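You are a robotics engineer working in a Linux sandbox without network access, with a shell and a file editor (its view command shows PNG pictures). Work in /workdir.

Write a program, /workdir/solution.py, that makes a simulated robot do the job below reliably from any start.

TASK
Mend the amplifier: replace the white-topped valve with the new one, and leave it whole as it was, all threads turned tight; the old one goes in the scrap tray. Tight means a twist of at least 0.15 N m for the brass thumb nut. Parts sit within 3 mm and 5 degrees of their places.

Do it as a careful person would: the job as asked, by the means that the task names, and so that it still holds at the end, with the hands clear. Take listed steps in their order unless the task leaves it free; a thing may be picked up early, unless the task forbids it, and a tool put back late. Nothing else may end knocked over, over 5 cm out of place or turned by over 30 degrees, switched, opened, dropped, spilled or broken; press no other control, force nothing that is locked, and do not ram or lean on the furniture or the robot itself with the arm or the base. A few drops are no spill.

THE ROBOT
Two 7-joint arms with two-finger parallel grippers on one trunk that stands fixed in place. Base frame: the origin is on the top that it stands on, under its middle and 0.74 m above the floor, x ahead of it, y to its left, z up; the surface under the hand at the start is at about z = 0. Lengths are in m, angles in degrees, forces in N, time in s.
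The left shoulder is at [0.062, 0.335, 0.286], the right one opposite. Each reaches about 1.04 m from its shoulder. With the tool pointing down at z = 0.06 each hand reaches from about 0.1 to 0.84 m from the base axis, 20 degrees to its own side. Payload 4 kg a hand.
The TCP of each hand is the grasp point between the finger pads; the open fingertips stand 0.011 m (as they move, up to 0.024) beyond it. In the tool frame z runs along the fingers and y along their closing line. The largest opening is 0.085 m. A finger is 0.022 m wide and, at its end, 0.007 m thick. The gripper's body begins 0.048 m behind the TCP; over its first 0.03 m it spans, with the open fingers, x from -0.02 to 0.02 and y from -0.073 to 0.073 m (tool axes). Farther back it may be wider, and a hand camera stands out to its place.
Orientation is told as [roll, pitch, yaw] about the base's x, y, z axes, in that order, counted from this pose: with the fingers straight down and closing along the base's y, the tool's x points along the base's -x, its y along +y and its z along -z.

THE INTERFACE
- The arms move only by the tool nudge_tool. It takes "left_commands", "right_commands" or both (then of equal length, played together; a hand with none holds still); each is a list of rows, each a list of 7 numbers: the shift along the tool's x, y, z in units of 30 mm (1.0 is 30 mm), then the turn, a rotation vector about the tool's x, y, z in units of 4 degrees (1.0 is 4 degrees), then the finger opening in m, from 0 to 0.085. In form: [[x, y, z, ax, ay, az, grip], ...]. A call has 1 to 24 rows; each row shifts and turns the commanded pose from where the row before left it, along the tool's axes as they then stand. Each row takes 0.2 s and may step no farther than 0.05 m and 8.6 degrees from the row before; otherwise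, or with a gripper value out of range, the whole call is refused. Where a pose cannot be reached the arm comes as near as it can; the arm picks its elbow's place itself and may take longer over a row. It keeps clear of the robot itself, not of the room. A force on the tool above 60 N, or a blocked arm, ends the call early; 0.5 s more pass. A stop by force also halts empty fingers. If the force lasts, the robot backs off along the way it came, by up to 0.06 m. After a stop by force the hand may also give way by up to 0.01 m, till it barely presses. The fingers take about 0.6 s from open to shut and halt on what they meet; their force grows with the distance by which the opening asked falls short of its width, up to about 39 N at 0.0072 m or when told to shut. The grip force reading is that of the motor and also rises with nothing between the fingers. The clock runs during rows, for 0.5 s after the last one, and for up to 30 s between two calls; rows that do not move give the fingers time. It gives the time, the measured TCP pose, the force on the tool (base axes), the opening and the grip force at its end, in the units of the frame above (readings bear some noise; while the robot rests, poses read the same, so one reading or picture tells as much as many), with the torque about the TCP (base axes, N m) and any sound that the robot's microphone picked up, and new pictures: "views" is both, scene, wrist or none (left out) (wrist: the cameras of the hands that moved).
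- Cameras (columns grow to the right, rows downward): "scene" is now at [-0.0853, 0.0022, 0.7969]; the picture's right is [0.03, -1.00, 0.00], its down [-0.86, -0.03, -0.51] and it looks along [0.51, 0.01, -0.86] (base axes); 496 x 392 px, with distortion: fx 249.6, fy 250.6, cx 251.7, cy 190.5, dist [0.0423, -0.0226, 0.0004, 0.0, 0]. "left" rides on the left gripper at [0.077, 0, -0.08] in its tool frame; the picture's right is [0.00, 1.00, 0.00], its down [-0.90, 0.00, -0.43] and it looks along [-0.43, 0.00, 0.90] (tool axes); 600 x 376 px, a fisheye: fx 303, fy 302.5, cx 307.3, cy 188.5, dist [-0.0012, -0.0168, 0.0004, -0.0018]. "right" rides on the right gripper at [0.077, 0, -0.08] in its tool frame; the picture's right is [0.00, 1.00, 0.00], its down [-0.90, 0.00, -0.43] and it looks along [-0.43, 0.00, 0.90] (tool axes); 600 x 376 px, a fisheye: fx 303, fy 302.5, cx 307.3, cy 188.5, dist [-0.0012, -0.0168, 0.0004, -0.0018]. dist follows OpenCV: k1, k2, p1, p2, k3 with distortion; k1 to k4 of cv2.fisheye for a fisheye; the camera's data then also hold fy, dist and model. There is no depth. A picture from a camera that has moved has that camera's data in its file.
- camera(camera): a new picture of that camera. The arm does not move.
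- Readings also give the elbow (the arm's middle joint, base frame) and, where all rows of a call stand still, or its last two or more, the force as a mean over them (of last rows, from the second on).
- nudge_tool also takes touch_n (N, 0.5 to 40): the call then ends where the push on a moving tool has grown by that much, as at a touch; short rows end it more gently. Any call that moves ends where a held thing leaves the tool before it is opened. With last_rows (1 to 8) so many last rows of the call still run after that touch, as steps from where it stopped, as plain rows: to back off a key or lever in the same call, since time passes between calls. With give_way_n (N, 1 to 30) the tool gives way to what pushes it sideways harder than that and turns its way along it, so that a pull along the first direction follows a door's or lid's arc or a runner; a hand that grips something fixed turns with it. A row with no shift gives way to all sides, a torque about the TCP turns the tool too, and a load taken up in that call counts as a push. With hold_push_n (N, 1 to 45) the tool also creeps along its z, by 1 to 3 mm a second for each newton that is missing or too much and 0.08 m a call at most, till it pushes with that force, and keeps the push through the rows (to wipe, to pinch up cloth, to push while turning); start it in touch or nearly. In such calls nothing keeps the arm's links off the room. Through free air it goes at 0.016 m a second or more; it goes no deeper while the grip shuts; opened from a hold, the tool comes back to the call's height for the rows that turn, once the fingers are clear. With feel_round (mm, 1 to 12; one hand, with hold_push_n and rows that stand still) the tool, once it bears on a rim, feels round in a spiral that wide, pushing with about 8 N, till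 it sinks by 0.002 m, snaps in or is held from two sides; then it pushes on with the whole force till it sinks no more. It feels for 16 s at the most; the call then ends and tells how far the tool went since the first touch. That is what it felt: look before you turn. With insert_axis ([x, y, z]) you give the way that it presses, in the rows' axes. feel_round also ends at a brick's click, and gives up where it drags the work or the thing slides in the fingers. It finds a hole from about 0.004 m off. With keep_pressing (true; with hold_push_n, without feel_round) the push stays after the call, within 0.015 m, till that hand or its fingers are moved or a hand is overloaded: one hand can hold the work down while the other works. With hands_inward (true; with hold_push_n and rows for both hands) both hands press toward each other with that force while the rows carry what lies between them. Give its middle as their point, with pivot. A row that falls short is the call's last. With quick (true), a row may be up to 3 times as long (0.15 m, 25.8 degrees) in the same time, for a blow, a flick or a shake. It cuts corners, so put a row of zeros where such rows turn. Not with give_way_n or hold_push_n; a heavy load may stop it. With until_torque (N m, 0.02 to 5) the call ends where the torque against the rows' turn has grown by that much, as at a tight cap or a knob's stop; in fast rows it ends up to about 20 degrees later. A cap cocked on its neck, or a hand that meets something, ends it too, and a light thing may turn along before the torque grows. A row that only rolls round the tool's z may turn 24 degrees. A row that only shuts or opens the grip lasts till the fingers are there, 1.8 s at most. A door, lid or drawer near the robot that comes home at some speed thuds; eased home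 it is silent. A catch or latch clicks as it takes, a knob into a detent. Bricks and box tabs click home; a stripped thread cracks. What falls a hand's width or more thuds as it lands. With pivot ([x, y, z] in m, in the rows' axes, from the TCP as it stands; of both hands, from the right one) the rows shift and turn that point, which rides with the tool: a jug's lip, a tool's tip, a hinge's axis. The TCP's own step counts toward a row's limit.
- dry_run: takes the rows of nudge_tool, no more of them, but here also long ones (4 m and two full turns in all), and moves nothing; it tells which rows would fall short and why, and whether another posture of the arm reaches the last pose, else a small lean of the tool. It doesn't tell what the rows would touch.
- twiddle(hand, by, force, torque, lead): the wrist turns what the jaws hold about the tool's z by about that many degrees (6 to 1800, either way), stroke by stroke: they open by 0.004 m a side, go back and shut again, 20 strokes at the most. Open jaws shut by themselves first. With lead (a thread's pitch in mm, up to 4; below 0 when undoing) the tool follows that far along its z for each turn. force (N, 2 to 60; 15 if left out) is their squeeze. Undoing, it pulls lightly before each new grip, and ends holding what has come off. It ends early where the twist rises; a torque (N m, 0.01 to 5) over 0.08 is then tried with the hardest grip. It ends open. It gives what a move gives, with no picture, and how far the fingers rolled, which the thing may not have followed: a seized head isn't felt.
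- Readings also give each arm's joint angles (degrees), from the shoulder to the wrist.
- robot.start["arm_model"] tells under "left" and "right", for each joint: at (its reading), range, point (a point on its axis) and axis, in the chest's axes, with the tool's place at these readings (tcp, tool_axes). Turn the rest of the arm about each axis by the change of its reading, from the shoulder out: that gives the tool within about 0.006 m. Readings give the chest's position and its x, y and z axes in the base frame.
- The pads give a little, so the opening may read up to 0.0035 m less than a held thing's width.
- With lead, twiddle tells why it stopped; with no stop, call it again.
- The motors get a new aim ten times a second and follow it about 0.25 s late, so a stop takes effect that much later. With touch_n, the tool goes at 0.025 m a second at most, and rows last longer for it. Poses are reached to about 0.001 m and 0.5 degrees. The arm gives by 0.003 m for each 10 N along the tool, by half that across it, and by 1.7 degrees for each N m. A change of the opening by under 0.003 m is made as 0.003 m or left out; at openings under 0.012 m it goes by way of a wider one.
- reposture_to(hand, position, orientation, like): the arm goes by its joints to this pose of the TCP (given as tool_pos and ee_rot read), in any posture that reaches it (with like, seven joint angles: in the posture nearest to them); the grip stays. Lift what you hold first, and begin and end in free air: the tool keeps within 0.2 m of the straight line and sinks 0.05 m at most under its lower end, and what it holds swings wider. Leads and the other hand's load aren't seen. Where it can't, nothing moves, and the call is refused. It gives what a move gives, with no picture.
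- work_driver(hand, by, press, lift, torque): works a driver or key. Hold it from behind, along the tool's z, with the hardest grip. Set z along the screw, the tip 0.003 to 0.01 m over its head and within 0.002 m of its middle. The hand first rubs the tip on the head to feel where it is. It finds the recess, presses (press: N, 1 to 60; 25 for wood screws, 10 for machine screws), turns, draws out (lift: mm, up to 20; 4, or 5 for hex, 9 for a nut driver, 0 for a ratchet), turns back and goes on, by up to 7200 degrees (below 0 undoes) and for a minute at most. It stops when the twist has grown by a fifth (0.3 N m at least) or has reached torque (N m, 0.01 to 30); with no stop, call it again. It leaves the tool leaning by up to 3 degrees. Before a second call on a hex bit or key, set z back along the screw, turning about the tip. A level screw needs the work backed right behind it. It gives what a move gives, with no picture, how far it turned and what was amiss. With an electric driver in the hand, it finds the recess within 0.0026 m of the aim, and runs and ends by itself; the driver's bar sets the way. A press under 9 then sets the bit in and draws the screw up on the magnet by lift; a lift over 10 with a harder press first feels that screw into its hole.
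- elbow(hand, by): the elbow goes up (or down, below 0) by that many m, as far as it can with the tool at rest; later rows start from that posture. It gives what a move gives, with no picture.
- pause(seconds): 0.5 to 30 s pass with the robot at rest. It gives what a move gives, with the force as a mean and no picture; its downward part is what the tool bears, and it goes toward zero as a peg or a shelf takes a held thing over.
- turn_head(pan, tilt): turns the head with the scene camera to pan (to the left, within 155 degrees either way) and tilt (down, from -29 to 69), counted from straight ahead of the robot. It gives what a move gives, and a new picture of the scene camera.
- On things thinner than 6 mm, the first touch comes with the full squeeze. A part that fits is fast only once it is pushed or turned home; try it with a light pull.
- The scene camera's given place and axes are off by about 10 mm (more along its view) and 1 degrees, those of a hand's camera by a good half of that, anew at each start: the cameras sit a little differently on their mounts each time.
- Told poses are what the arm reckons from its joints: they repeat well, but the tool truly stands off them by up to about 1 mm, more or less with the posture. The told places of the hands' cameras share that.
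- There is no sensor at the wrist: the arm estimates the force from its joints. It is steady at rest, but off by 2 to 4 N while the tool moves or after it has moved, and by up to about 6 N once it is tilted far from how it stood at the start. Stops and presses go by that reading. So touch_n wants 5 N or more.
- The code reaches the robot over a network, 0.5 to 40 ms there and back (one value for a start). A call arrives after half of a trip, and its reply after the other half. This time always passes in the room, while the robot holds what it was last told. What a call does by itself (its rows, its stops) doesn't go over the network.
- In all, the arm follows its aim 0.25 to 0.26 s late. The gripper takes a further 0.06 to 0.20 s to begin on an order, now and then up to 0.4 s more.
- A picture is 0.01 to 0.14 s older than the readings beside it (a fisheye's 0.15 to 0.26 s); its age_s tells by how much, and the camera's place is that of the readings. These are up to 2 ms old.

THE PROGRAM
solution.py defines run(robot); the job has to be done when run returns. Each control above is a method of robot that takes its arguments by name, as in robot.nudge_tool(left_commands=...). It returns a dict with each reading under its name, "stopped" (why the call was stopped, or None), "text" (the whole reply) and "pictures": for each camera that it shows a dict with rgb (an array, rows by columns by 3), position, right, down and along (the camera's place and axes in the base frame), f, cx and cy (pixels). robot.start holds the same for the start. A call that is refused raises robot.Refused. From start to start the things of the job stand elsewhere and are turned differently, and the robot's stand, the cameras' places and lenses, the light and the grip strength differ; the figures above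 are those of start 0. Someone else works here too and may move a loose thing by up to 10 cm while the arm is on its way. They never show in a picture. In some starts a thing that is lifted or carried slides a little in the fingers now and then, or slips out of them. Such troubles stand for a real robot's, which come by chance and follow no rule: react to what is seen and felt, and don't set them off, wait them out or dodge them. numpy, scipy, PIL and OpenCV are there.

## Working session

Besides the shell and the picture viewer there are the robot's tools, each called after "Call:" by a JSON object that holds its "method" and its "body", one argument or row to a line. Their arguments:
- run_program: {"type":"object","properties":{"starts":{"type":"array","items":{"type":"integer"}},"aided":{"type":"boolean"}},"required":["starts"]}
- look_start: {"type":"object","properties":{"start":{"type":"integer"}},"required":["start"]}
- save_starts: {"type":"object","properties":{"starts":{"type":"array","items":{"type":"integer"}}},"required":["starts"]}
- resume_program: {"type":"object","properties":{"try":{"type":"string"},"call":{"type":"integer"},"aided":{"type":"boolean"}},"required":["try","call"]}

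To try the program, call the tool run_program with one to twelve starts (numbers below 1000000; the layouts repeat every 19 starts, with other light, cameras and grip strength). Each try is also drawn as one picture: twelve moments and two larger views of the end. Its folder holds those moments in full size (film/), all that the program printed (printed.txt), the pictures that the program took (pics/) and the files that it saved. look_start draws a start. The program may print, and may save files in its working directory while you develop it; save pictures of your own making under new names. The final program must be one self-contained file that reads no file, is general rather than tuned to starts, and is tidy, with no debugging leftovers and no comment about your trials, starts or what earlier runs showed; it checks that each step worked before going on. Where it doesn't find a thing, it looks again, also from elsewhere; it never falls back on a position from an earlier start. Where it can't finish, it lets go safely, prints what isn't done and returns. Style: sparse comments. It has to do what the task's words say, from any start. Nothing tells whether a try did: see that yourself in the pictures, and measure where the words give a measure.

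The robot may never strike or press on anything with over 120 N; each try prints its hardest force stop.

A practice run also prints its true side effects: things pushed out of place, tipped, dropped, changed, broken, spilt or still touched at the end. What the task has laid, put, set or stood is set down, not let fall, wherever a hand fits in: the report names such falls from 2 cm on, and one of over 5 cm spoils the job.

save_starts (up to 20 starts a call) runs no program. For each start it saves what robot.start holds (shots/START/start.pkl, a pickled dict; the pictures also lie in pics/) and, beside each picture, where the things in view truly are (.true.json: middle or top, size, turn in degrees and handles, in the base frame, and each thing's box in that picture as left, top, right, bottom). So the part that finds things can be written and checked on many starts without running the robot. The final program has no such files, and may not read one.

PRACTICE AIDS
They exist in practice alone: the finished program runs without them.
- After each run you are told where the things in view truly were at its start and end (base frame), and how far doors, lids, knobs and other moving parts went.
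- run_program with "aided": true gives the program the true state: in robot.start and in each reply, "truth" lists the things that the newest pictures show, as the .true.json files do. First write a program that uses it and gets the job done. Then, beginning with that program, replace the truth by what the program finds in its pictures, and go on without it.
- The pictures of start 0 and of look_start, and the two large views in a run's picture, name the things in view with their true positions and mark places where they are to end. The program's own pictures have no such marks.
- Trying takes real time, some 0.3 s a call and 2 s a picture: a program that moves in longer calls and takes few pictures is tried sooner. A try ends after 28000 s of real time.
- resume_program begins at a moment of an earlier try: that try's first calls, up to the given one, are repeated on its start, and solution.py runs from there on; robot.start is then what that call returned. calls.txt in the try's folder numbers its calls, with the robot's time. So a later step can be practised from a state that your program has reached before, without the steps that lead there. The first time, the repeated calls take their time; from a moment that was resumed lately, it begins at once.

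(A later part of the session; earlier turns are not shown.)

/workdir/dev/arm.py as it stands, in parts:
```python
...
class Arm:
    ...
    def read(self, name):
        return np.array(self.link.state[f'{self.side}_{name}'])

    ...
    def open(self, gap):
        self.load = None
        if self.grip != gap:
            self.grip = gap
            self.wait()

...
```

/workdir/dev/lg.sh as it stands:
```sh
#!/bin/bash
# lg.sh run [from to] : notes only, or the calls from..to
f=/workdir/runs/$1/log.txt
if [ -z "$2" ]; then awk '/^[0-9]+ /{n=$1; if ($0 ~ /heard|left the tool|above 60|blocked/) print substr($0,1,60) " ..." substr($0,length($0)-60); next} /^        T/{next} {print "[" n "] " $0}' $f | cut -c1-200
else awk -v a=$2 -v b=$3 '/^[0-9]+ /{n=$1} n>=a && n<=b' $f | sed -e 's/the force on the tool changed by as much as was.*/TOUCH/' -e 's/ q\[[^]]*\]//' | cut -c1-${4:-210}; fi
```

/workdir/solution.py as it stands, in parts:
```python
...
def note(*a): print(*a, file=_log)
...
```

```bash
cd /workdir && dev/lg.sh 102_start187 224 262 190 | grep -v "picture"; dev/lg.sh 102_start187 338 402 170 | grep -v "picture\|travel\|ridge"
```

```text
224 442.8 fit_new_valve.take_valve.take_lying_valve.move L1  [236.4,-222.0,78.3] [0.2,2.2,-22.4] F[1.2,-1.3,1.3] g44.4 
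225 443.5 take_valve.take_lying_valve.move.arrive L1  [238.5,-222.8,78.4] [-0.1,2.5,-22.9] F[0.1,-0.5,1.4] g44.4 
226 444.2 take_valve.take_lying_valve.move.arrive L1  [237.7,-222.2,77.6] [0.0,2.5,-22.3] F[-0.5,-1.7,3.2] g44.4 
227 446.9 fit_new_valve.take_valve.take_lying_valve.feel L11 {'touch_n': 7} [235.7,-221.3,38.0] [0.0,2.5,-22.3] F[0.3,-1.8,3.1] g44.4 
228 448.4 take_lying_valve.take.shut.wait L1  [236.3,-221.1,37.9] [0.3,2.2,-22.3] F[-0.2,-1.5,2.0] g31.2 
        T valve [254,-228,24] 56.0 93
229 449.7 take_valve.take_lying_valve.back_off.move L4  [236.7,-221.4,78.2] [0.3,2.2,-22.3] F[-0.7,-1.1,1.6] g31.2 
        T valve [254,-229,65] 55.0 93
230 451.6 present.cross.rise.move L7  [237.2,-221.5,240.5] [0.1,2.2,-22.3] F[-0.4,1.0,2.1] g31.2 
        T valve [255,-229,224] 22.0 101
231 456.9 fit_new_valve.present.cross.travel L24  [294.6,-73.7,249.7] [57.3,-10.1,141.5] F[1.9,-2.2,2.3] g31.2 
        T valve [267,-77,240] 83.0 96
232 461.0 fit_new_valve.present.cross.travel L14  [328.5,11.7,254.3] [0.6,-70.5,-90.1] F[-0.5,-0.8,3.1] g31.2 
        T valve [329,-17,263] 75.0 50
233 462.0 fit_new_valve.present.open.wait R1  [213.2,-272.7,775.5] [-55.0,0.7,110.5] F[-1.8,0.7,-1.6] g56.0 
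234 465.7 fit_new_valve.present.cross.swing R {'like': '[50,-3,0,108,0,75,-29]'} [239.3,-113.0,314.9] [0.1,-0.1,-158.7] F[-1.6,-0.4,-1.1] g56.0 
235 470.0 fit_new_valve.present.cross.travel R19  [330.2,-31.5,337.3] [19.1,5.0,-14.0] F[-1.9,1.7,-2.2] g56.0 
236 470.8 fit_new_valve.present.pass_up.travel R1  [328.6,-31.2,337.3] [19.2,5.0,-14.1] F[-2.0,0.8,-2.2] g56.0 
237 472.6 fit_new_valve.present.pass_up.feel R10 {'touch_n': 7} [328.7,-23.7,317.3] [19.1,5.0,-14.1] F[-0.6,0.9,0.6] g56.0 stopped in row 7 (right hand): TOUCH
        T valve [330,-16,261] 75.0 50
238 473.8 fit_new_valve.present.pass_up.feel R6 {'touch_n': 7} [328.5,-22.9,312.8] [19.1,5.0,-14.1] F[-0.5,-0.3,0.0] g56.0 stopped in row 3 (right hand): TOUCH
        T valve [330,-15,257] 75.0 50
239 475.0 fit_new_valve.present.pass_up.feel R5 {'touch_n': 7} [329.4,-21.4,309.7] [19.0,4.7,-14.3] F[-1.1,0.2,-0.5] g56.0 stopped in row 3 (right hand): TOUCH
        T valve [331,-13,254] 74.0 51
240 476.2 fit_new_valve.present.pass_up.feel R5 {'touch_n': 7} [329.2,-20.3,307.0] [19.0,4.7,-14.3] F[-0.4,1.5,-1.0] g56.0 stopped in row 3 (right hand): TOUCH
        T valve [331,-12,252] 74.0 52
241 477.3 fit_new_valve.present.pass_up.feel R4 {'touch_n': 7} [328.3,-19.0,304.7] [19.0,4.7,-14.2] F[0.8,0.7,0.0] g56.0 stopped in row 3 (right hand): TOUCH
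        T valve [331,-10,250] 74.0 52
TROUBLE the hands met
242 478.7 recover R4  [328.3,-36.8,352.0] [19.1,4.7,-14.3] F[-0.4,0.8,-0.1] g56.0 
243 481.4 recover.feel L11 {'touch_n': 12} [329.4,46.3,253.3] [-0.8,-68.2,-88.1] F[1.3,-3.0,1.8] g31.2 
        T valve [330,17,261] 74.0 52
244 483.0 hold_level.use.park.swing R {'like': '[50,-3,0,108,0,75,135]'} [239.9,-113.1,315.5] [0.0,-0.2,4.9] F[-0.8,0.9,-0.3] g56.0 
245 486.3 hold_level.use.park.swing R {'like': '[20,-28,0,48,0,105,134]'} [212.4,-273.2,775.7] [45.7,-35.0,-40.8] F[-1.6,1.1,-1.5] g56.0 
246 490.6 free_spot.look_round.cross.travel L15  [367.8,-159.4,244.7] [-0.2,0.3,-118.4] F[-0.5,0.1,2.0] g31.2 
        T valve [360,-176,221] -98.0 120
249 495.4 free_spot.look_round.cross.travel L16  [367.8,-159.6,243.9] [-0.1,-0.1,121.8] F[1.2,-0.9,2.0] g31.2 
        T valve [359,-144,220] 143.0 120
        T valve [359,-144,221] 143.0 120
252 500.2 free_spot.look_round.cross.travel L16  [368.1,-159.1,243.9] [0.2,-0.1,1.8] F[-0.6,0.2,1.8] g31.2 
        T valve [387,-159,220] 21.0 122
free spot 0.0109544005 [ 0.0182 -0.1917  0.009 ]
255 502.0 touch_down.cross.rise.move L1  [368.1,-159.4,249.2] [0.1,-0.1,1.8] F[0.6,0.1,3.6] g31.2 
        T valve [387,-159,225] 21.0 122
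256 505.0 lay_valve_aside.touch_down.cross.travel L12  [287.3,-167.3,249.2] [0.4,-0.2,90.1] F[0.3,0.7,1.8] g31.2 
        T valve [288,-150,225] 109.0 122
257 506.3 lay_valve_aside.touch_down.cross.travel L4  [286.9,-167.6,116.9] [0.4,-0.2,90.0] F[-0.8,-0.6,3.7] g31.2 
        T valve [288,-150,92] 109.0 122
258 509.6 put_aside.lay_valve_aside.touch_down.feel L15 {'touch_n': 7} [287.0,-167.3,61.1] [0.4,-0.2,90.0] F[1.2,-0.1,1.4] g31.2 stopped in row 14 (left hand): TOUCH
        T valve [287,-150,38] 112.0 118
259 510.8 put_aside.lay_valve_aside.touch_down.feel L4 {'touch_n': 7} [286.8,-167.0,58.2] [0.4,-0.6,90.1] F[-1.3,-1.0,1.1] g31.2 stopped in row 3 (left hand): TOUCH
        T valve [288,-149,35] 114.0 115
260 511.9 put_aside.lay_valve_aside.touch_down.feel L3 {'touch_n': 7} [286.5,-166.9,56.5] [0.5,-0.4,90.2] F[-0.6,-0.3,1.8] g31.2 stopped in row 3 (left hand): TOUCH
        T valve [287,-149,34] 116.0 112
261 513.1 put_aside.lay_valve_aside.touch_down.feel L3 {'touch_n': 7} [287.1,-167.8,53.4] [0.5,-0.4,90.2] F[-0.3,-0.2,2.7] g31.2 stopped in row 3 (left hand): TOUCH
        T valve [288,-149,32] 122.0 108
262 514.3 put_aside.lay_valve_aside.touch_down.feel L2 {'touch_n': 7} [287.4,-167.6,51.1] [0.5,-0.4,90.2] F[-0.1,-0.7,1.5] g31.2 stopped in row 2 (left hand): TOUCH
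        T valve [288,-149,30] 125.0 106
        T valve [272,6,208] -78.0 1
339 639.2 fit_new_valve.insert.feel R19 {'touch_n': 7} [271.3,5.5,147.3] [0.5,-0.8,-89.4] F[0.2,2.1,-0.7] g28.1 
        T valve [272,6,118] -78.0 1
340 639.9 fit_new_valve.insert.arrive R1  [271.3,6.7,146.2] [0.5,-0.8,-89.9] F[-2.3,0.6,0.5] g28.1 
        T valve [272,7,117] -78.0 1
341 640.6 fit_new_valve.insert.arrive R1  [270.0,5.3,146.7] [0.1,-0.8,-89.5] F[-1.8,-0.3,1.1] g28.1 
        T valve [270,5,118] -78.0 1
342 641.4 fit_new_valve.insert.arrive R1  [271.1,5.3,146.8] [0.2,-0.8,-89.5] F[-2.6,-0.2,1.2] g28.1 
        T valve [272,5,118] -78.0 1
343 645.4 fit_new_valve.insert.feel R20 {'touch_n': 6} [270.6,5.7,127.3] [-0.1,-0.9,-89.5] F[-1.5,1.9,0.9] g28.1 stopped in row 17 (right hand): TOUCH
        T valve [271,6,98] -78.0 1
344 646.6 fit_new_valve.insert.feel R7 {'touch_n': 6} [270.8,5.8,127.3] [-0.2,-1.0,-89.4] F[-2.7,1.1,0.6] g28.1 stopped in row 3 (right hand): TOUCH
        T valve [271,6,98] -78.0 0
345 649.1 fit_new_valve.insert.wait R10 {'hold_push_n': 25} [270.8,5.5,125.9] [-0.2,-0.3,-89.4] F[-6.0,-4.3,26.0] g28.1 heard: snap
        T valve [271,6,97] -78.0 0
346 650.6 fit_new_valve.insert.open.wait R1  [270.7,5.4,125.9] [-0.2,-0.2,-89.3] F[-1.4,3.4,-1.1] g44.0 
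347 652.1 fit_new_valve.insert.back_off.move R5  [270.7,6.1,184.9] [0.4,-0.6,-89.3] F[-0.8,1.5,0.1] g44.0 
348 652.9 insert.back_off.move.arrive R1  [271.9,6.2,195.3] [-0.2,-0.2,-89.9] F[-1.9,2.3,-0.4] g44.0 
349 653.6 key_error.cross.rise.move R1  [271.2,6.1,199.7] [-0.2,-0.2,-89.8] F[0.4,0.2,-0.8] g44.0 
key error 11.023136554931796 -0.19049316460569798
354 659.3 reach_for.cross.rise.move R2  [211.1,6.8,209.7] [0.2,-0.2,-0.3] F[0.2,1.0,-1.0] g44.0 
357 665.2 square_new_valve.press_home.reach_for.feel R10 {'touch_n': 7} [270.9,6.3,120.4] [0.0,-0.1,-84.6] F[-1.8,1.2,1.1] g44.0 
358 666.4 square_new_valve.press_home.shut.wait R1  [270.5,6.3,120.8] [-0.1,-0.1,-84.5] F[-4.1,1.3,1.8] g28.4 
359 667.3 square_new_valve.press_home R2  [270.4,5.4,120.9] [-0.1,-0.3,-95.5] F[-3.6,-1.7,0.8] g28.4 
        T valve [271,6,97] -83.0 0
360 669.4 square_new_valve.press_home.wait R8 {'hold_push_n': 22} [270.5,5.5,120.9] [0.0,-0.3,-95.9] F[-6.5,-6.8,22.7] g28.4 
361 671.0 square_new_valve.press_home.open.wait R1  [270.5,5.4,120.9] [-0.1,-0.3,-95.9] F[0.7,0.5,-0.2] g44.0 
362 672.5 square_new_valve.press_home.back_off.move R5  [271.4,6.1,181.8] [0.1,0.0,-95.8] F[-1.8,0.5,-1.1] g44.0 
363 673.2 key_error.cross.rise.move R1  [271.2,6.3,190.4] [0.0,-0.1,-95.8] F[-1.1,0.7,-0.1] g44.0 
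key error 6.548043207585295 -0.4770000792717042
369 679.8 reach_for.cross.rise.move R2  [210.5,5.9,210.6] [0.1,0.0,-0.1] F[-1.0,0.9,-0.6] g44.0 
374 687.6 square_new_valve.press_home.reach_for.feel R10 {'touch_n': 7} [270.0,6.4,120.8] [0.0,0.0,-86.7] F[-2.0,2.2,-1.1] g44.0 
375 689.2 square_new_valve.press_home.shut.wait R1  [270.4,6.7,121.3] [0.1,0.0,-86.8] F[0.1,2.1,-0.4] g28.8 
376 690.0 square_new_valve.press_home R1  [270.8,6.7,121.5] [0.0,0.1,-93.5] F[1.4,1.3,0.6] g28.4 
        T valve [271,6,97] -86.0 0
377 692.1 square_new_valve.press_home.wait R8 {'hold_push_n': 22} [270.9,6.8,121.5] [0.0,0.0,-93.8] F[-2.1,-4.3,22.9] g28.4 
        T valve [271,6,97] -87.0 0
378 693.6 square_new_valve.press_home.open.wait R1  [270.8,6.7,121.4] [0.0,0.1,-93.8] F[-0.2,0.9,0.0] g44.0 
379 695.2 square_new_valve.press_home.back_off.move R5  [270.0,6.2,181.9] [0.0,0.1,-93.8] F[-0.6,0.4,-1.2] g44.0 
380 695.9 key_error.cross.rise.move R1  [269.9,6.1,190.3] [0.0,0.1,-93.8] F[-1.3,1.4,-0.6] g44.0 
key error 2.9248304598196455 -0.7496694293751602
386 702.5 reach_for.cross.rise.move R2  [210.5,6.4,210.4] [0.0,-0.1,0.2] F[-1.2,1.9,-0.3] g44.0 
391 710.1 square_new_valve.press_home.reach_for.feel R10 {'touch_n': 7} [270.2,7.0,120.8] [0.1,0.1,-87.9] F[0.0,0.5,0.9] g44.0 
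392 711.2 square_new_valve.press_home.shut.wait R1  [270.5,7.0,121.2] [0.2,0.1,-87.9] F[-0.2,0.9,1.5] g28.8 
393 712.0 square_new_valve.press_home R1  [270.6,7.1,121.2] [0.0,0.2,-91.6] F[-1.0,1.1,0.1] g28.8 
        T valve [271,6,97] -90.0 0
394 714.1 square_new_valve.press_home.wait R8 {'hold_push_n': 22} [270.6,7.2,121.1] [0.1,0.2,-91.9] F[-3.7,-3.9,22.3] g28.8 
395 715.6 square_new_valve.press_home.open.wait R1  [270.6,7.1,121.1] [0.1,0.2,-91.9] F[-1.0,1.0,-0.4] g44.4 
396 717.1 square_new_valve.press_home.back_off.move R5  [270.5,6.4,182.1] [0.1,0.3,-91.8] F[-0.8,0.8,-0.8] g44.4 
TROUBLE the new valve does not stay in line with its mark
397 718.5 recover R4  [270.1,6.5,232.0] [0.1,0.3,-91.9] F[-0.7,3.2,-0.5] g44.4 
key error -0.9031396718403357 -1.0737200929577284
402 724.5 use.park.rise.move R4  [211.3,6.9,259.7] [-0.1,0.1,-0.2] F[-0.7,1.8,-2.3] g44.4 
```

```bash
cd /workdir && show(){ n=$(dev/lg.sh 102_start$1 | grep "TROUBLE $2" | head -1 | sed 's/^\[\([0-9]*\)\].*/\1/'); echo "== $1 $n"; dev/lg.sh 102_start$1 $((n-$3)) $((n+$4)) 165 | grep -v "picture"; }; show 180 "the new valve slipped" 5 3; show 191 "the new valve slipped" 4 3;  show 183 "the right hand shut" 7 3; show 190 "the nut does not go" 8 6
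```

```text
== 180 228
223 434.3 take_valve.take_lying_valve.move.arrive L1  [257.0,-353.1,67.4] [-0.3,8.2,76.8] F[1.1,1.7,0.2] g44.0 
224 435.0 take_valve.take_lying_valve.move.arrive L1  [259.3,-352.8,68.9] [0.2,8.2,76.8] F[0.1,1.3,-0.1] g44.0 
225 437.7 fit_new_valve.take_valve.take_lying_valve.feel L11 {'touch_n': 7} [257.9,-358.2,29.7] [0.2,8.2,76.3] F[0.3,0.6,1.7] g44.0 
226 439.4 take_lying_valve.take.shut.wait L1  [257.9,-359.0,30.2] [0.2,8.2,76.4] F[0.5,0.4,1.6] g32.0 
        T valve [260,-344,15] 158.0 94
227 440.7 take_valve.take_lying_valve.back_off.move L4  [259.9,-352.8,69.2] [0.2,8.2,76.4] F[-0.3,0.9,-1.8] g32.0 
        T valve [262,-338,55] 158.0 94
228 442.6 present.cross.rise.move L7  [259.7,-352.9,227.5] [-1.8,11.3,76.1] F[-0.2,0.3,0.0] g0.0 heard: thud | stopped in row 7 (left hand): the held thing left the 
        T valve [357,-463,16] 135.0 93
TROUBLE the new valve slipped out of the left hand
229 443.9 recover L4  [260.7,-343.1,276.6] [-1.9,11.4,76.1] F[0.0,0.1,-0.4] g0.0 
        T valve [392,-514,15] 105.0 93
230 445.0 recover.open.wait L1  [260.9,-343.1,276.2] [-1.9,11.4,76.1] F[0.1,0.6,-0.2] g44.4 
        T valve [393,-514,15] 108.0 92
231 447.1 search.look_round.cross.travel L8  [239.6,-258.0,210.2] [-0.2,0.0,16.7] F[0.8,0.0,0.5] g44.4 
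== 191 229
225 445.3 take_valve.take_lying_valve.move.arrive L1  [256.3,-181.5,78.7] [0.0,2.2,53.0] F[-0.1,-2.2,-1.1] g44.5 
226 447.9 fit_new_valve.take_valve.take_lying_valve.feel L10 {'touch_n': 7} [255.3,-182.5,38.6] [0.0,2.2,53.0] F[0.0,-3.4,0.0] g44.5 
227 449.0 take_lying_valve.take.shut.wait L1  [255.2,-182.6,38.7] [0.2,2.6,53.0] F[-0.3,-3.6,0.9] g32.3 
        T valve [265,-171,24] 132.0 94
228 450.3 take_valve.take_lying_valve.back_off.move L4  [256.2,-181.3,79.0] [0.2,2.6,53.1] F[0.0,-2.0,-1.8] g32.3 
        T valve [266,-169,65] 132.0 94
229 451.8 present.cross.rise.move L7  [257.3,-181.3,188.4] [0.2,2.6,53.1] F[-2.7,-1.5,0.5] g0.0 stopped in row 5 (left hand): the held thing left the tool; the comma
        T valve [287,-184,24] 102.0 93
TROUBLE the new valve slipped out of the left hand
230 453.9 recover L4  [258.2,-179.5,238.2] [0.2,2.5,53.0] F[-0.9,-3.1,-0.9] g0.0 
231 455.0 recover.open.wait L1  [258.2,-179.5,238.1] [0.2,2.5,53.0] F[-0.9,-3.1,-0.9] g44.5 
232 456.6 search.look_round.cross.travel L5  [267.2,-167.6,208.9] [0.2,0.0,22.1] F[0.4,-3.4,0.0] g44.5 
== 183 234
227 437.4 present.cross.rise.move L7  [246.8,-219.9,240.7] [-0.2,2.6,-134.8] F[-2.5,-1.0,-0.1] g31.6 
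        T valve [236,-232,220] -78.0 110
228 441.4 fit_new_valve.present.cross.travel L17  [329.6,12.5,255.0] [-0.1,-69.9,-89.8] F[-7.5,-4.2,0.2] g31.6 
        T valve [331,-11,265] 55.0 38
229 442.3 fit_new_valve.present.open.wait R1  [213.1,-272.6,775.5] [-54.9,1.4,111.2] F[0.7,2.6,-3.4] g56.0 
        T valve [331,-12,265] 55.0 38
230 446.0 fit_new_valve.present.cross.swing R {'like': '[50,-3,0,108,0,75,-28]'} [240.0,-113.1,314.8] [0.1,0.2,-157.4] F[1.0,-0.5,1.1] g56.0 
231 450.3 fit_new_valve.present.cross.travel R19  [330.2,-31.6,336.6] [18.9,5.1,-14.2] F[0.0,-1.0,-0.4] g56.0 
232 451.0 fit_new_valve.present.pass_up.travel R1  [329.2,-31.6,336.1] [18.9,5.2,-14.4] F[1.4,1.1,0.7] g56.0 
233 453.5 fit_new_valve.present.pass_up.feel R10 {'touch_n': 7} [328.6,-14.5,288.9] [18.9,5.2,-14.4] F[0.0,-0.6,0.2] g55.7 
234 455.1 pass_up.take.shut.wait R1  [330.0,-18.6,289.5] [18.8,5.4,-14.7] F[-1.4,-10.1,1.0] g33.6 
        T valve [333,-7,265] 56.0 36
TROUBLE the right hand shut to 0.0336 m instead of 0.0287 m
235 456.1 recover.open.wait R1  [329.3,-15.7,289.3] [18.7,5.4,-14.4] F[-0.3,-2.0,1.8] g45.9 
        T valve [331,-10,265] 55.0 36
236 457.4 recover R4  [329.4,-32.0,336.8] [19.1,5.3,-14.4] F[0.6,-0.2,-2.6] g45.6 
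        T valve [331,-11,265] 55.0 34
237 459.9 recover.feel L10 {'touch_n': 12} [329.3,40.0,265.5] [-0.2,-69.9,-89.8] F[-3.5,-2.3,-1.2] g31.6 
        T valve [331,18,276] 55.0 34
== 190 440
432 777.2 refit_nut.start_nut.travel L24  [320.5,-8.0,215.8] [0.2,0.0,-139.4] F[-0.3,0.3,2.2] g24.8 
        T brass thumb nut [322,-8,188] 130.0 0
433 778.8 refit_nut.start_nut.travel L5  [320.0,-8.8,209.9] [0.2,0.0,-100.9] F[-0.9,-0.9,1.4] g24.8 
        T brass thumb nut [320,-8,182] 169.0 0
434 779.7 refit_nut.start_nut.move L2  [320.5,-8.5,193.0] [0.2,0.1,-101.1] F[-0.5,-0.2,3.8] g24.8 
        T brass thumb nut [321,-7,165] 169.0 0
435 780.4 refit_nut.start_nut.move.arrive L1  [320.0,-8.7,193.7] [-0.3,-0.4,-101.1] F[0.5,-0.7,0.4] g24.8 
        T brass thumb nut [320,-8,166] 169.0 1
436 781.2 refit_nut.start_nut.move.arrive L1  [321.4,-8.7,194.9] [0.2,0.1,-101.1] F[-0.1,-0.5,0.0] g24.8 
        T brass thumb nut [322,-8,167] 169.0 0
437 781.9 refit_nut.start_nut.move.arrive L1  [320.3,-9.7,193.5] [0.2,0.0,-101.1] F[0.8,0.3,0.3] g24.8 
        T brass thumb nut [321,-9,166] 169.0 0
438 784.5 refit_nut.start_nut.feel L16 {'touch_n': 6} [320.2,-10.7,184.0] [0.2,-0.1,-101.1] F[0.4,-1.0,3.0] g24.8 stopped in row 10 (left hand): TOUCH
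        T brass thumb nut [321,-10,156] 169.0 0
439 785.8 refit_nut.start_nut.feel L9 {'touch_n': 6} [320.2,-10.7,184.0] [0.3,-0.2,-101.1] F[0.2,-3.0,2.6] g24.8 stopped in row 4 (left hand): TOUCH
440 803.0 refit_nut.start_nut.wait L2 {'hold_push_n': 6, 'feel_round': 4} [319.8,-11.6,183.8] [0.1,1.4,-100.8] F[3.5,1.3,7.5] g24.8 the left tool went since the firs
        T brass thumb nut [320,-10,156] 169.0 1
TROUBLE the nut does not go onto the stud
441 805.5 recover.feel L10 {'touch_n': 12} [318.1,-12.0,211.1] [-0.2,1.5,-101.1] F[-0.9,-0.1,-0.4] g24.8 
        T brass thumb nut [318,-10,184] 169.0 0
442 806.4 look_round.cross.rise.move L2  [317.3,-12.7,242.3] [-0.2,1.5,-101.1] F[-0.2,0.3,-0.6] g24.8 
        T brass thumb nut [318,-11,215] 169.0 0
443 808.0 free_spot.look_round.cross.travel L5  [400.6,-183.2,240.4] [-0.7,0.3,-116.7] F[-0.6,0.6,0.1] g24.8 
        T brass thumb nut [401,-182,213] 153.0 1
        T brass thumb nut [401,-182,214] 153.0 1
446 812.8 free_spot.look_round.cross.travel L16  [400.8,-184.6,241.4] [-0.1,-0.5,123.2] F[0.8,-0.4,0.9] g24.8 
        T brass thumb nut [401,-185,214] 33.0 2
```

```bash
cd /workdir && cat > dev/final.py <<'E'
# builds the final solution.py: the three sources without their note(...) lines
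import re,ast,collections
src=''.join(open(f'/workdir/dev/{f}.py').read() for f in ('see','arm','job'))
src=re.sub(r'(?m)^ +if \w+:\n +note\(.*\n(?= {0,8}\S)','',src)
src=re.sub(r'(?m)^ +note\(.*\n','',src)
assert 'note(' not in src
tree=ast.parse(src)
open('/workdir/solution.py','w').write(src)
words=collections.Counter(re.findall(r'[A-Za-z_]\w*',src))
defined={n.name for n in ast.walk(tree) if isinstance(n,(ast.FunctionDef,ast.ClassDef))}|{n.id for n in ast.walk(tree) if isinstance(n,ast.Name) and isinstance(n.ctx,ast.Store)}
print('once:',[d for d in defined if words[d]==1])
for f in ast.walk(tree):
    if isinstance(f,ast.FunctionDef):
        loads={n.id for n in ast.walk(f) if isinstance(n,ast.Name) and isinstance(n.ctx,ast.Load)}
        idle=[x for x in [a.arg for a in f.args.args]+[n.id for n in ast.walk(f) if isinstance(n,ast.Name) and isinstance(n.ctx,ast.Store)] if x not in loads and x not in('_','self')]
        if idle: print('idle in',f.name,idle)
print(len(src.split('\n')),'lines; over 120:',[(i+1,len(l)) for i,l in enumerate(src.split('\n')) if len(l)>120])
E
python dev/final.py; awk 'length>120{print FILENAME":"FNR": "$0}' dev/see.py dev/arm.py dev/job.py | grep -v "note(" | cut -c1-175
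```

```text
once: ['run']
idle in righting_grasp ['cost']
1843 lines; over 120: [(60, 121), (291, 121), (414, 126), (424, 122), (428, 123), (431, 134), (432, 135), (496, 121), (504, 128), (521, 134), (524, 123), (535, 125), (562, 121), (587, 130), (589, 132), (674, 122), (961, 123), (1077, 128), (1078, 127), (1105, 127), (1131, 121), (1175, 129), (1184, 122), (1228, 121), (1317, 121), (1325, 125), (1333, 127), (1462, 125), (1472, 134), (1477, 128), (1484, 140), (1488, 121), (1517, 136), (1518, 140), (1524, 127), (1623, 123)]
dev/see.py:60:     spans = ((0.011, 0.008, tip, tip - 0.012), (0.011, 0.015, tip - 0.012, tip - 0.04), (0.02, 0.014, tip - 0.04, -0.06),
dev/see.py:291:         return Thing([], self.p, self.R, bulk=[np.maximum(part, cut) for part in self.bulk if part[:, 2].max() > cut[2]])
dev/see.py:415: NUT_BODY = Solid(lathe((0, 0.0124), (NUT_HEIGHT, 0.0124)), is_brass_or_white, lambda c: 1 - is_brass(c), 0.002, 8, brass_tone)
dev/see.py:425: KEY_STRIPE, SOCKET_MARK = np.linspace((0.018, 0.016), (0.031, 0.016), 8), np.linspace((0.014, 0.0172), (0.014, 0.0205), 8)
dev/see.py:429: LID_FACE = Face(UP, Y, box((-0.01, 0, 0.01), np.outer((-1, 1), 0.016 + SLOT_PITCH * np.arange(6)).ravel(), (CAGE_HEIGHT,)),
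dev/see.py:432:     Face(R[:, 0], R[:, 1], *(box((out,), SLOT_PITCH * np.arange(-n, n + 1), zs) @ R.T for zs in ((0.02, 0.04, 0.06), (0.005, 0.075))))
dev/see.py:433:     for R, out, n in zip(Rot.from_rotvec(np.outer((0, 90, 180, 270), UP), degrees=True).as_matrix(), [*CAGE_HALF[:2]] * 2, (7, 2) * 2)]
dev/see.py:497:             tops.append((thing.p[2] + high[2]) * np.all(((local > low - 0.001) & (local < high + 0.001))[:, :2], axis=1))
dev/see.py:505:     score, p, yaw = locate([view], is_blue_or_red, np.array([0.35, 0, BOARD_TOP]), 0.45, (0.25, 0.55), (0.285, 0.585), 0.006, 4)
dev/see.py:522:             score, p, _ = locate([view], is_brass, np.r_[near[:2], floor + NUT_HEIGHT], 0.2, (0.014, 0.014), (0.034, 0.034), step=180)
dev/see.py:525:                 for nut in fits_round(clear, [new_nut(p, NUT_FACE)] + [nut_on_rim(p, yaw) for yaw in (0, 60, 120)], 0.004):
dev/see.py:536:             inner, outer = (sample(grey, view.project(places[:, None] + CAGE_EDGES * (CAGE_HALF + d) @ turns.swapaxes(1, 2)))
dev/see.py:563:     """How squarely the view has that face, and how much more striped it is where it has slots than where it is plain."""
dev/see.py:590:     if cage.R[2, 2] > 0.99 and abs(cage.p[2] - upright.p[2]) < 0.005 and borne_out(views, upright) > borne_out(views, cage) - 0.1:
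dev/see.py:592:     return best_borne_out(views, [cage], near, 0.35) if slotted(cage) > (1.2 if apart(cage.middle, near) < CLOSE else 0.7) else None
dev/see.py:681:     points = tray.at(box(np.arange(-0.034, 0.035, 0.002), np.arange(-0.05, 0.051, 0.002), (TRAY_FLOOR + BASE_WIDTH / 2,)))
dev/arm.py:264:         return self.follow([(p + s * advance * R[:, 2], R @ rot(UP, s * deg)) for s in np.arange(1, n + 1) / n], **options)
dev/job.py:74:             Thing([], self.board.at([-0.064, -0.2, 0]), self.board.R, bulk=[box((-0.022, 0.022), (-0.022, 0.022), (0, 0.025))]),
dev/job.py:75:             Thing([], self.board.at([0.145, 0, 0]), self.board.R @ rot(Y, 25), bulk=[box((0, 0.02), (-0.26, 0.26), (0, 0.3))])]
dev/job.py:102:             found = name not in self.loose and self.spot(name, sorted(views, key=lambda view: apart(view.t, place))[:4], place)
dev/job.py:129:         require(support[BOARD] > 300 and support[CHASSIS] > 160 and support[NUT] > 30, 'the camera could not be checked')
dev/job.py:174:             valve = spot_valve_on_chassis([view.without(beside + [self.amp.above(PLATE_TOP)]) for view in views], near, self.amp)
dev/job.py:185:         ring = ((-0.06, -0.2), (-0.06, 0.2), (-0.14, 0), (0.07, -0.2), (0.07, 0.2), (-0.02, -0.36), (-0.02, 0.36), (0, 0))
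dev/job.py:231:         """Of the (cost, p, R, *gaps), the cheapest once tight room, a strained posture and the onward cost count too."""
dev/job.py:322:         return arm.plumb(self.amp.at([0, 0, CAGE_TOP + NUT_GRIP + NUT_PITCH * self.nut_out]), roll * arm.chain.roll_sign)
dev/job.py:330:             span, width = NUT_HEIGHT * facing + NUT_WIDTH * np.sqrt(1 - facing**2), NUT_HEIGHT if facing > 0.4 else NUT_WIDTH
dev/job.py:338:                 options.append((cost, nut.middle + R @ [shift, 0, -NUT_DEPTH - shy], R, width, span + NUT_OPENING - NUT_WIDTH))
dev/job.py:468:         return min((rot(UP, yaw) @ DOWN for yaw in (90, -90)), key=lambda R: abs(arm.chain.posture(p, self.amp.R @ R)[0][6]))
dev/job.py:478:         options = [(angle_between(R, self.amp.R @ self.across(self.left)) / 100, cage.at(CAGE_GRIP * UP), R, CAGE_WIDTH, CAGE_OPENING)
dev/job.py:483:         """How the hand, so turned, best sets the cage on its stand: upright if it can, or else on end, a quarter turn short."""
dev/job.py:490:                 options.append((cost + 2 * (1 + R[2, 2]) + angle_between(turn, R) / 100, place.p - R @ held.p, R, min(width + 0.018, WIDE)))
dev/job.py:494:         """The grasp on an edge or a corner, across the cage's width or its height, that brings it nearest to upright."""
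dev/job.py:524:             studs = np.vstack([thing.at(lattice(part, 0.01)) for thing in self.supports()[1:4] for part in thing.above(PLATE_TOP).bulk])
dev/job.py:525:             arm.move(p + 0.09 * (cage.R[:, 2] if cage.R[2, 2] > 0.3 and clearance(studs, [cage]) < -0.008 else UP), step=0.008, within=0.02)
dev/job.py:531:             self.stand = self.free_spot(arm, (CAGE_WIDTH, CAGE_LENGTH), (1, -1), lambda spot: arm.plumb(spot + CAGE_GRIP * UP))
dev/job.py:632:         """The best way for one of the arms to take the lying valve: by its base, ready to be passed on, or else anyhow."""
```

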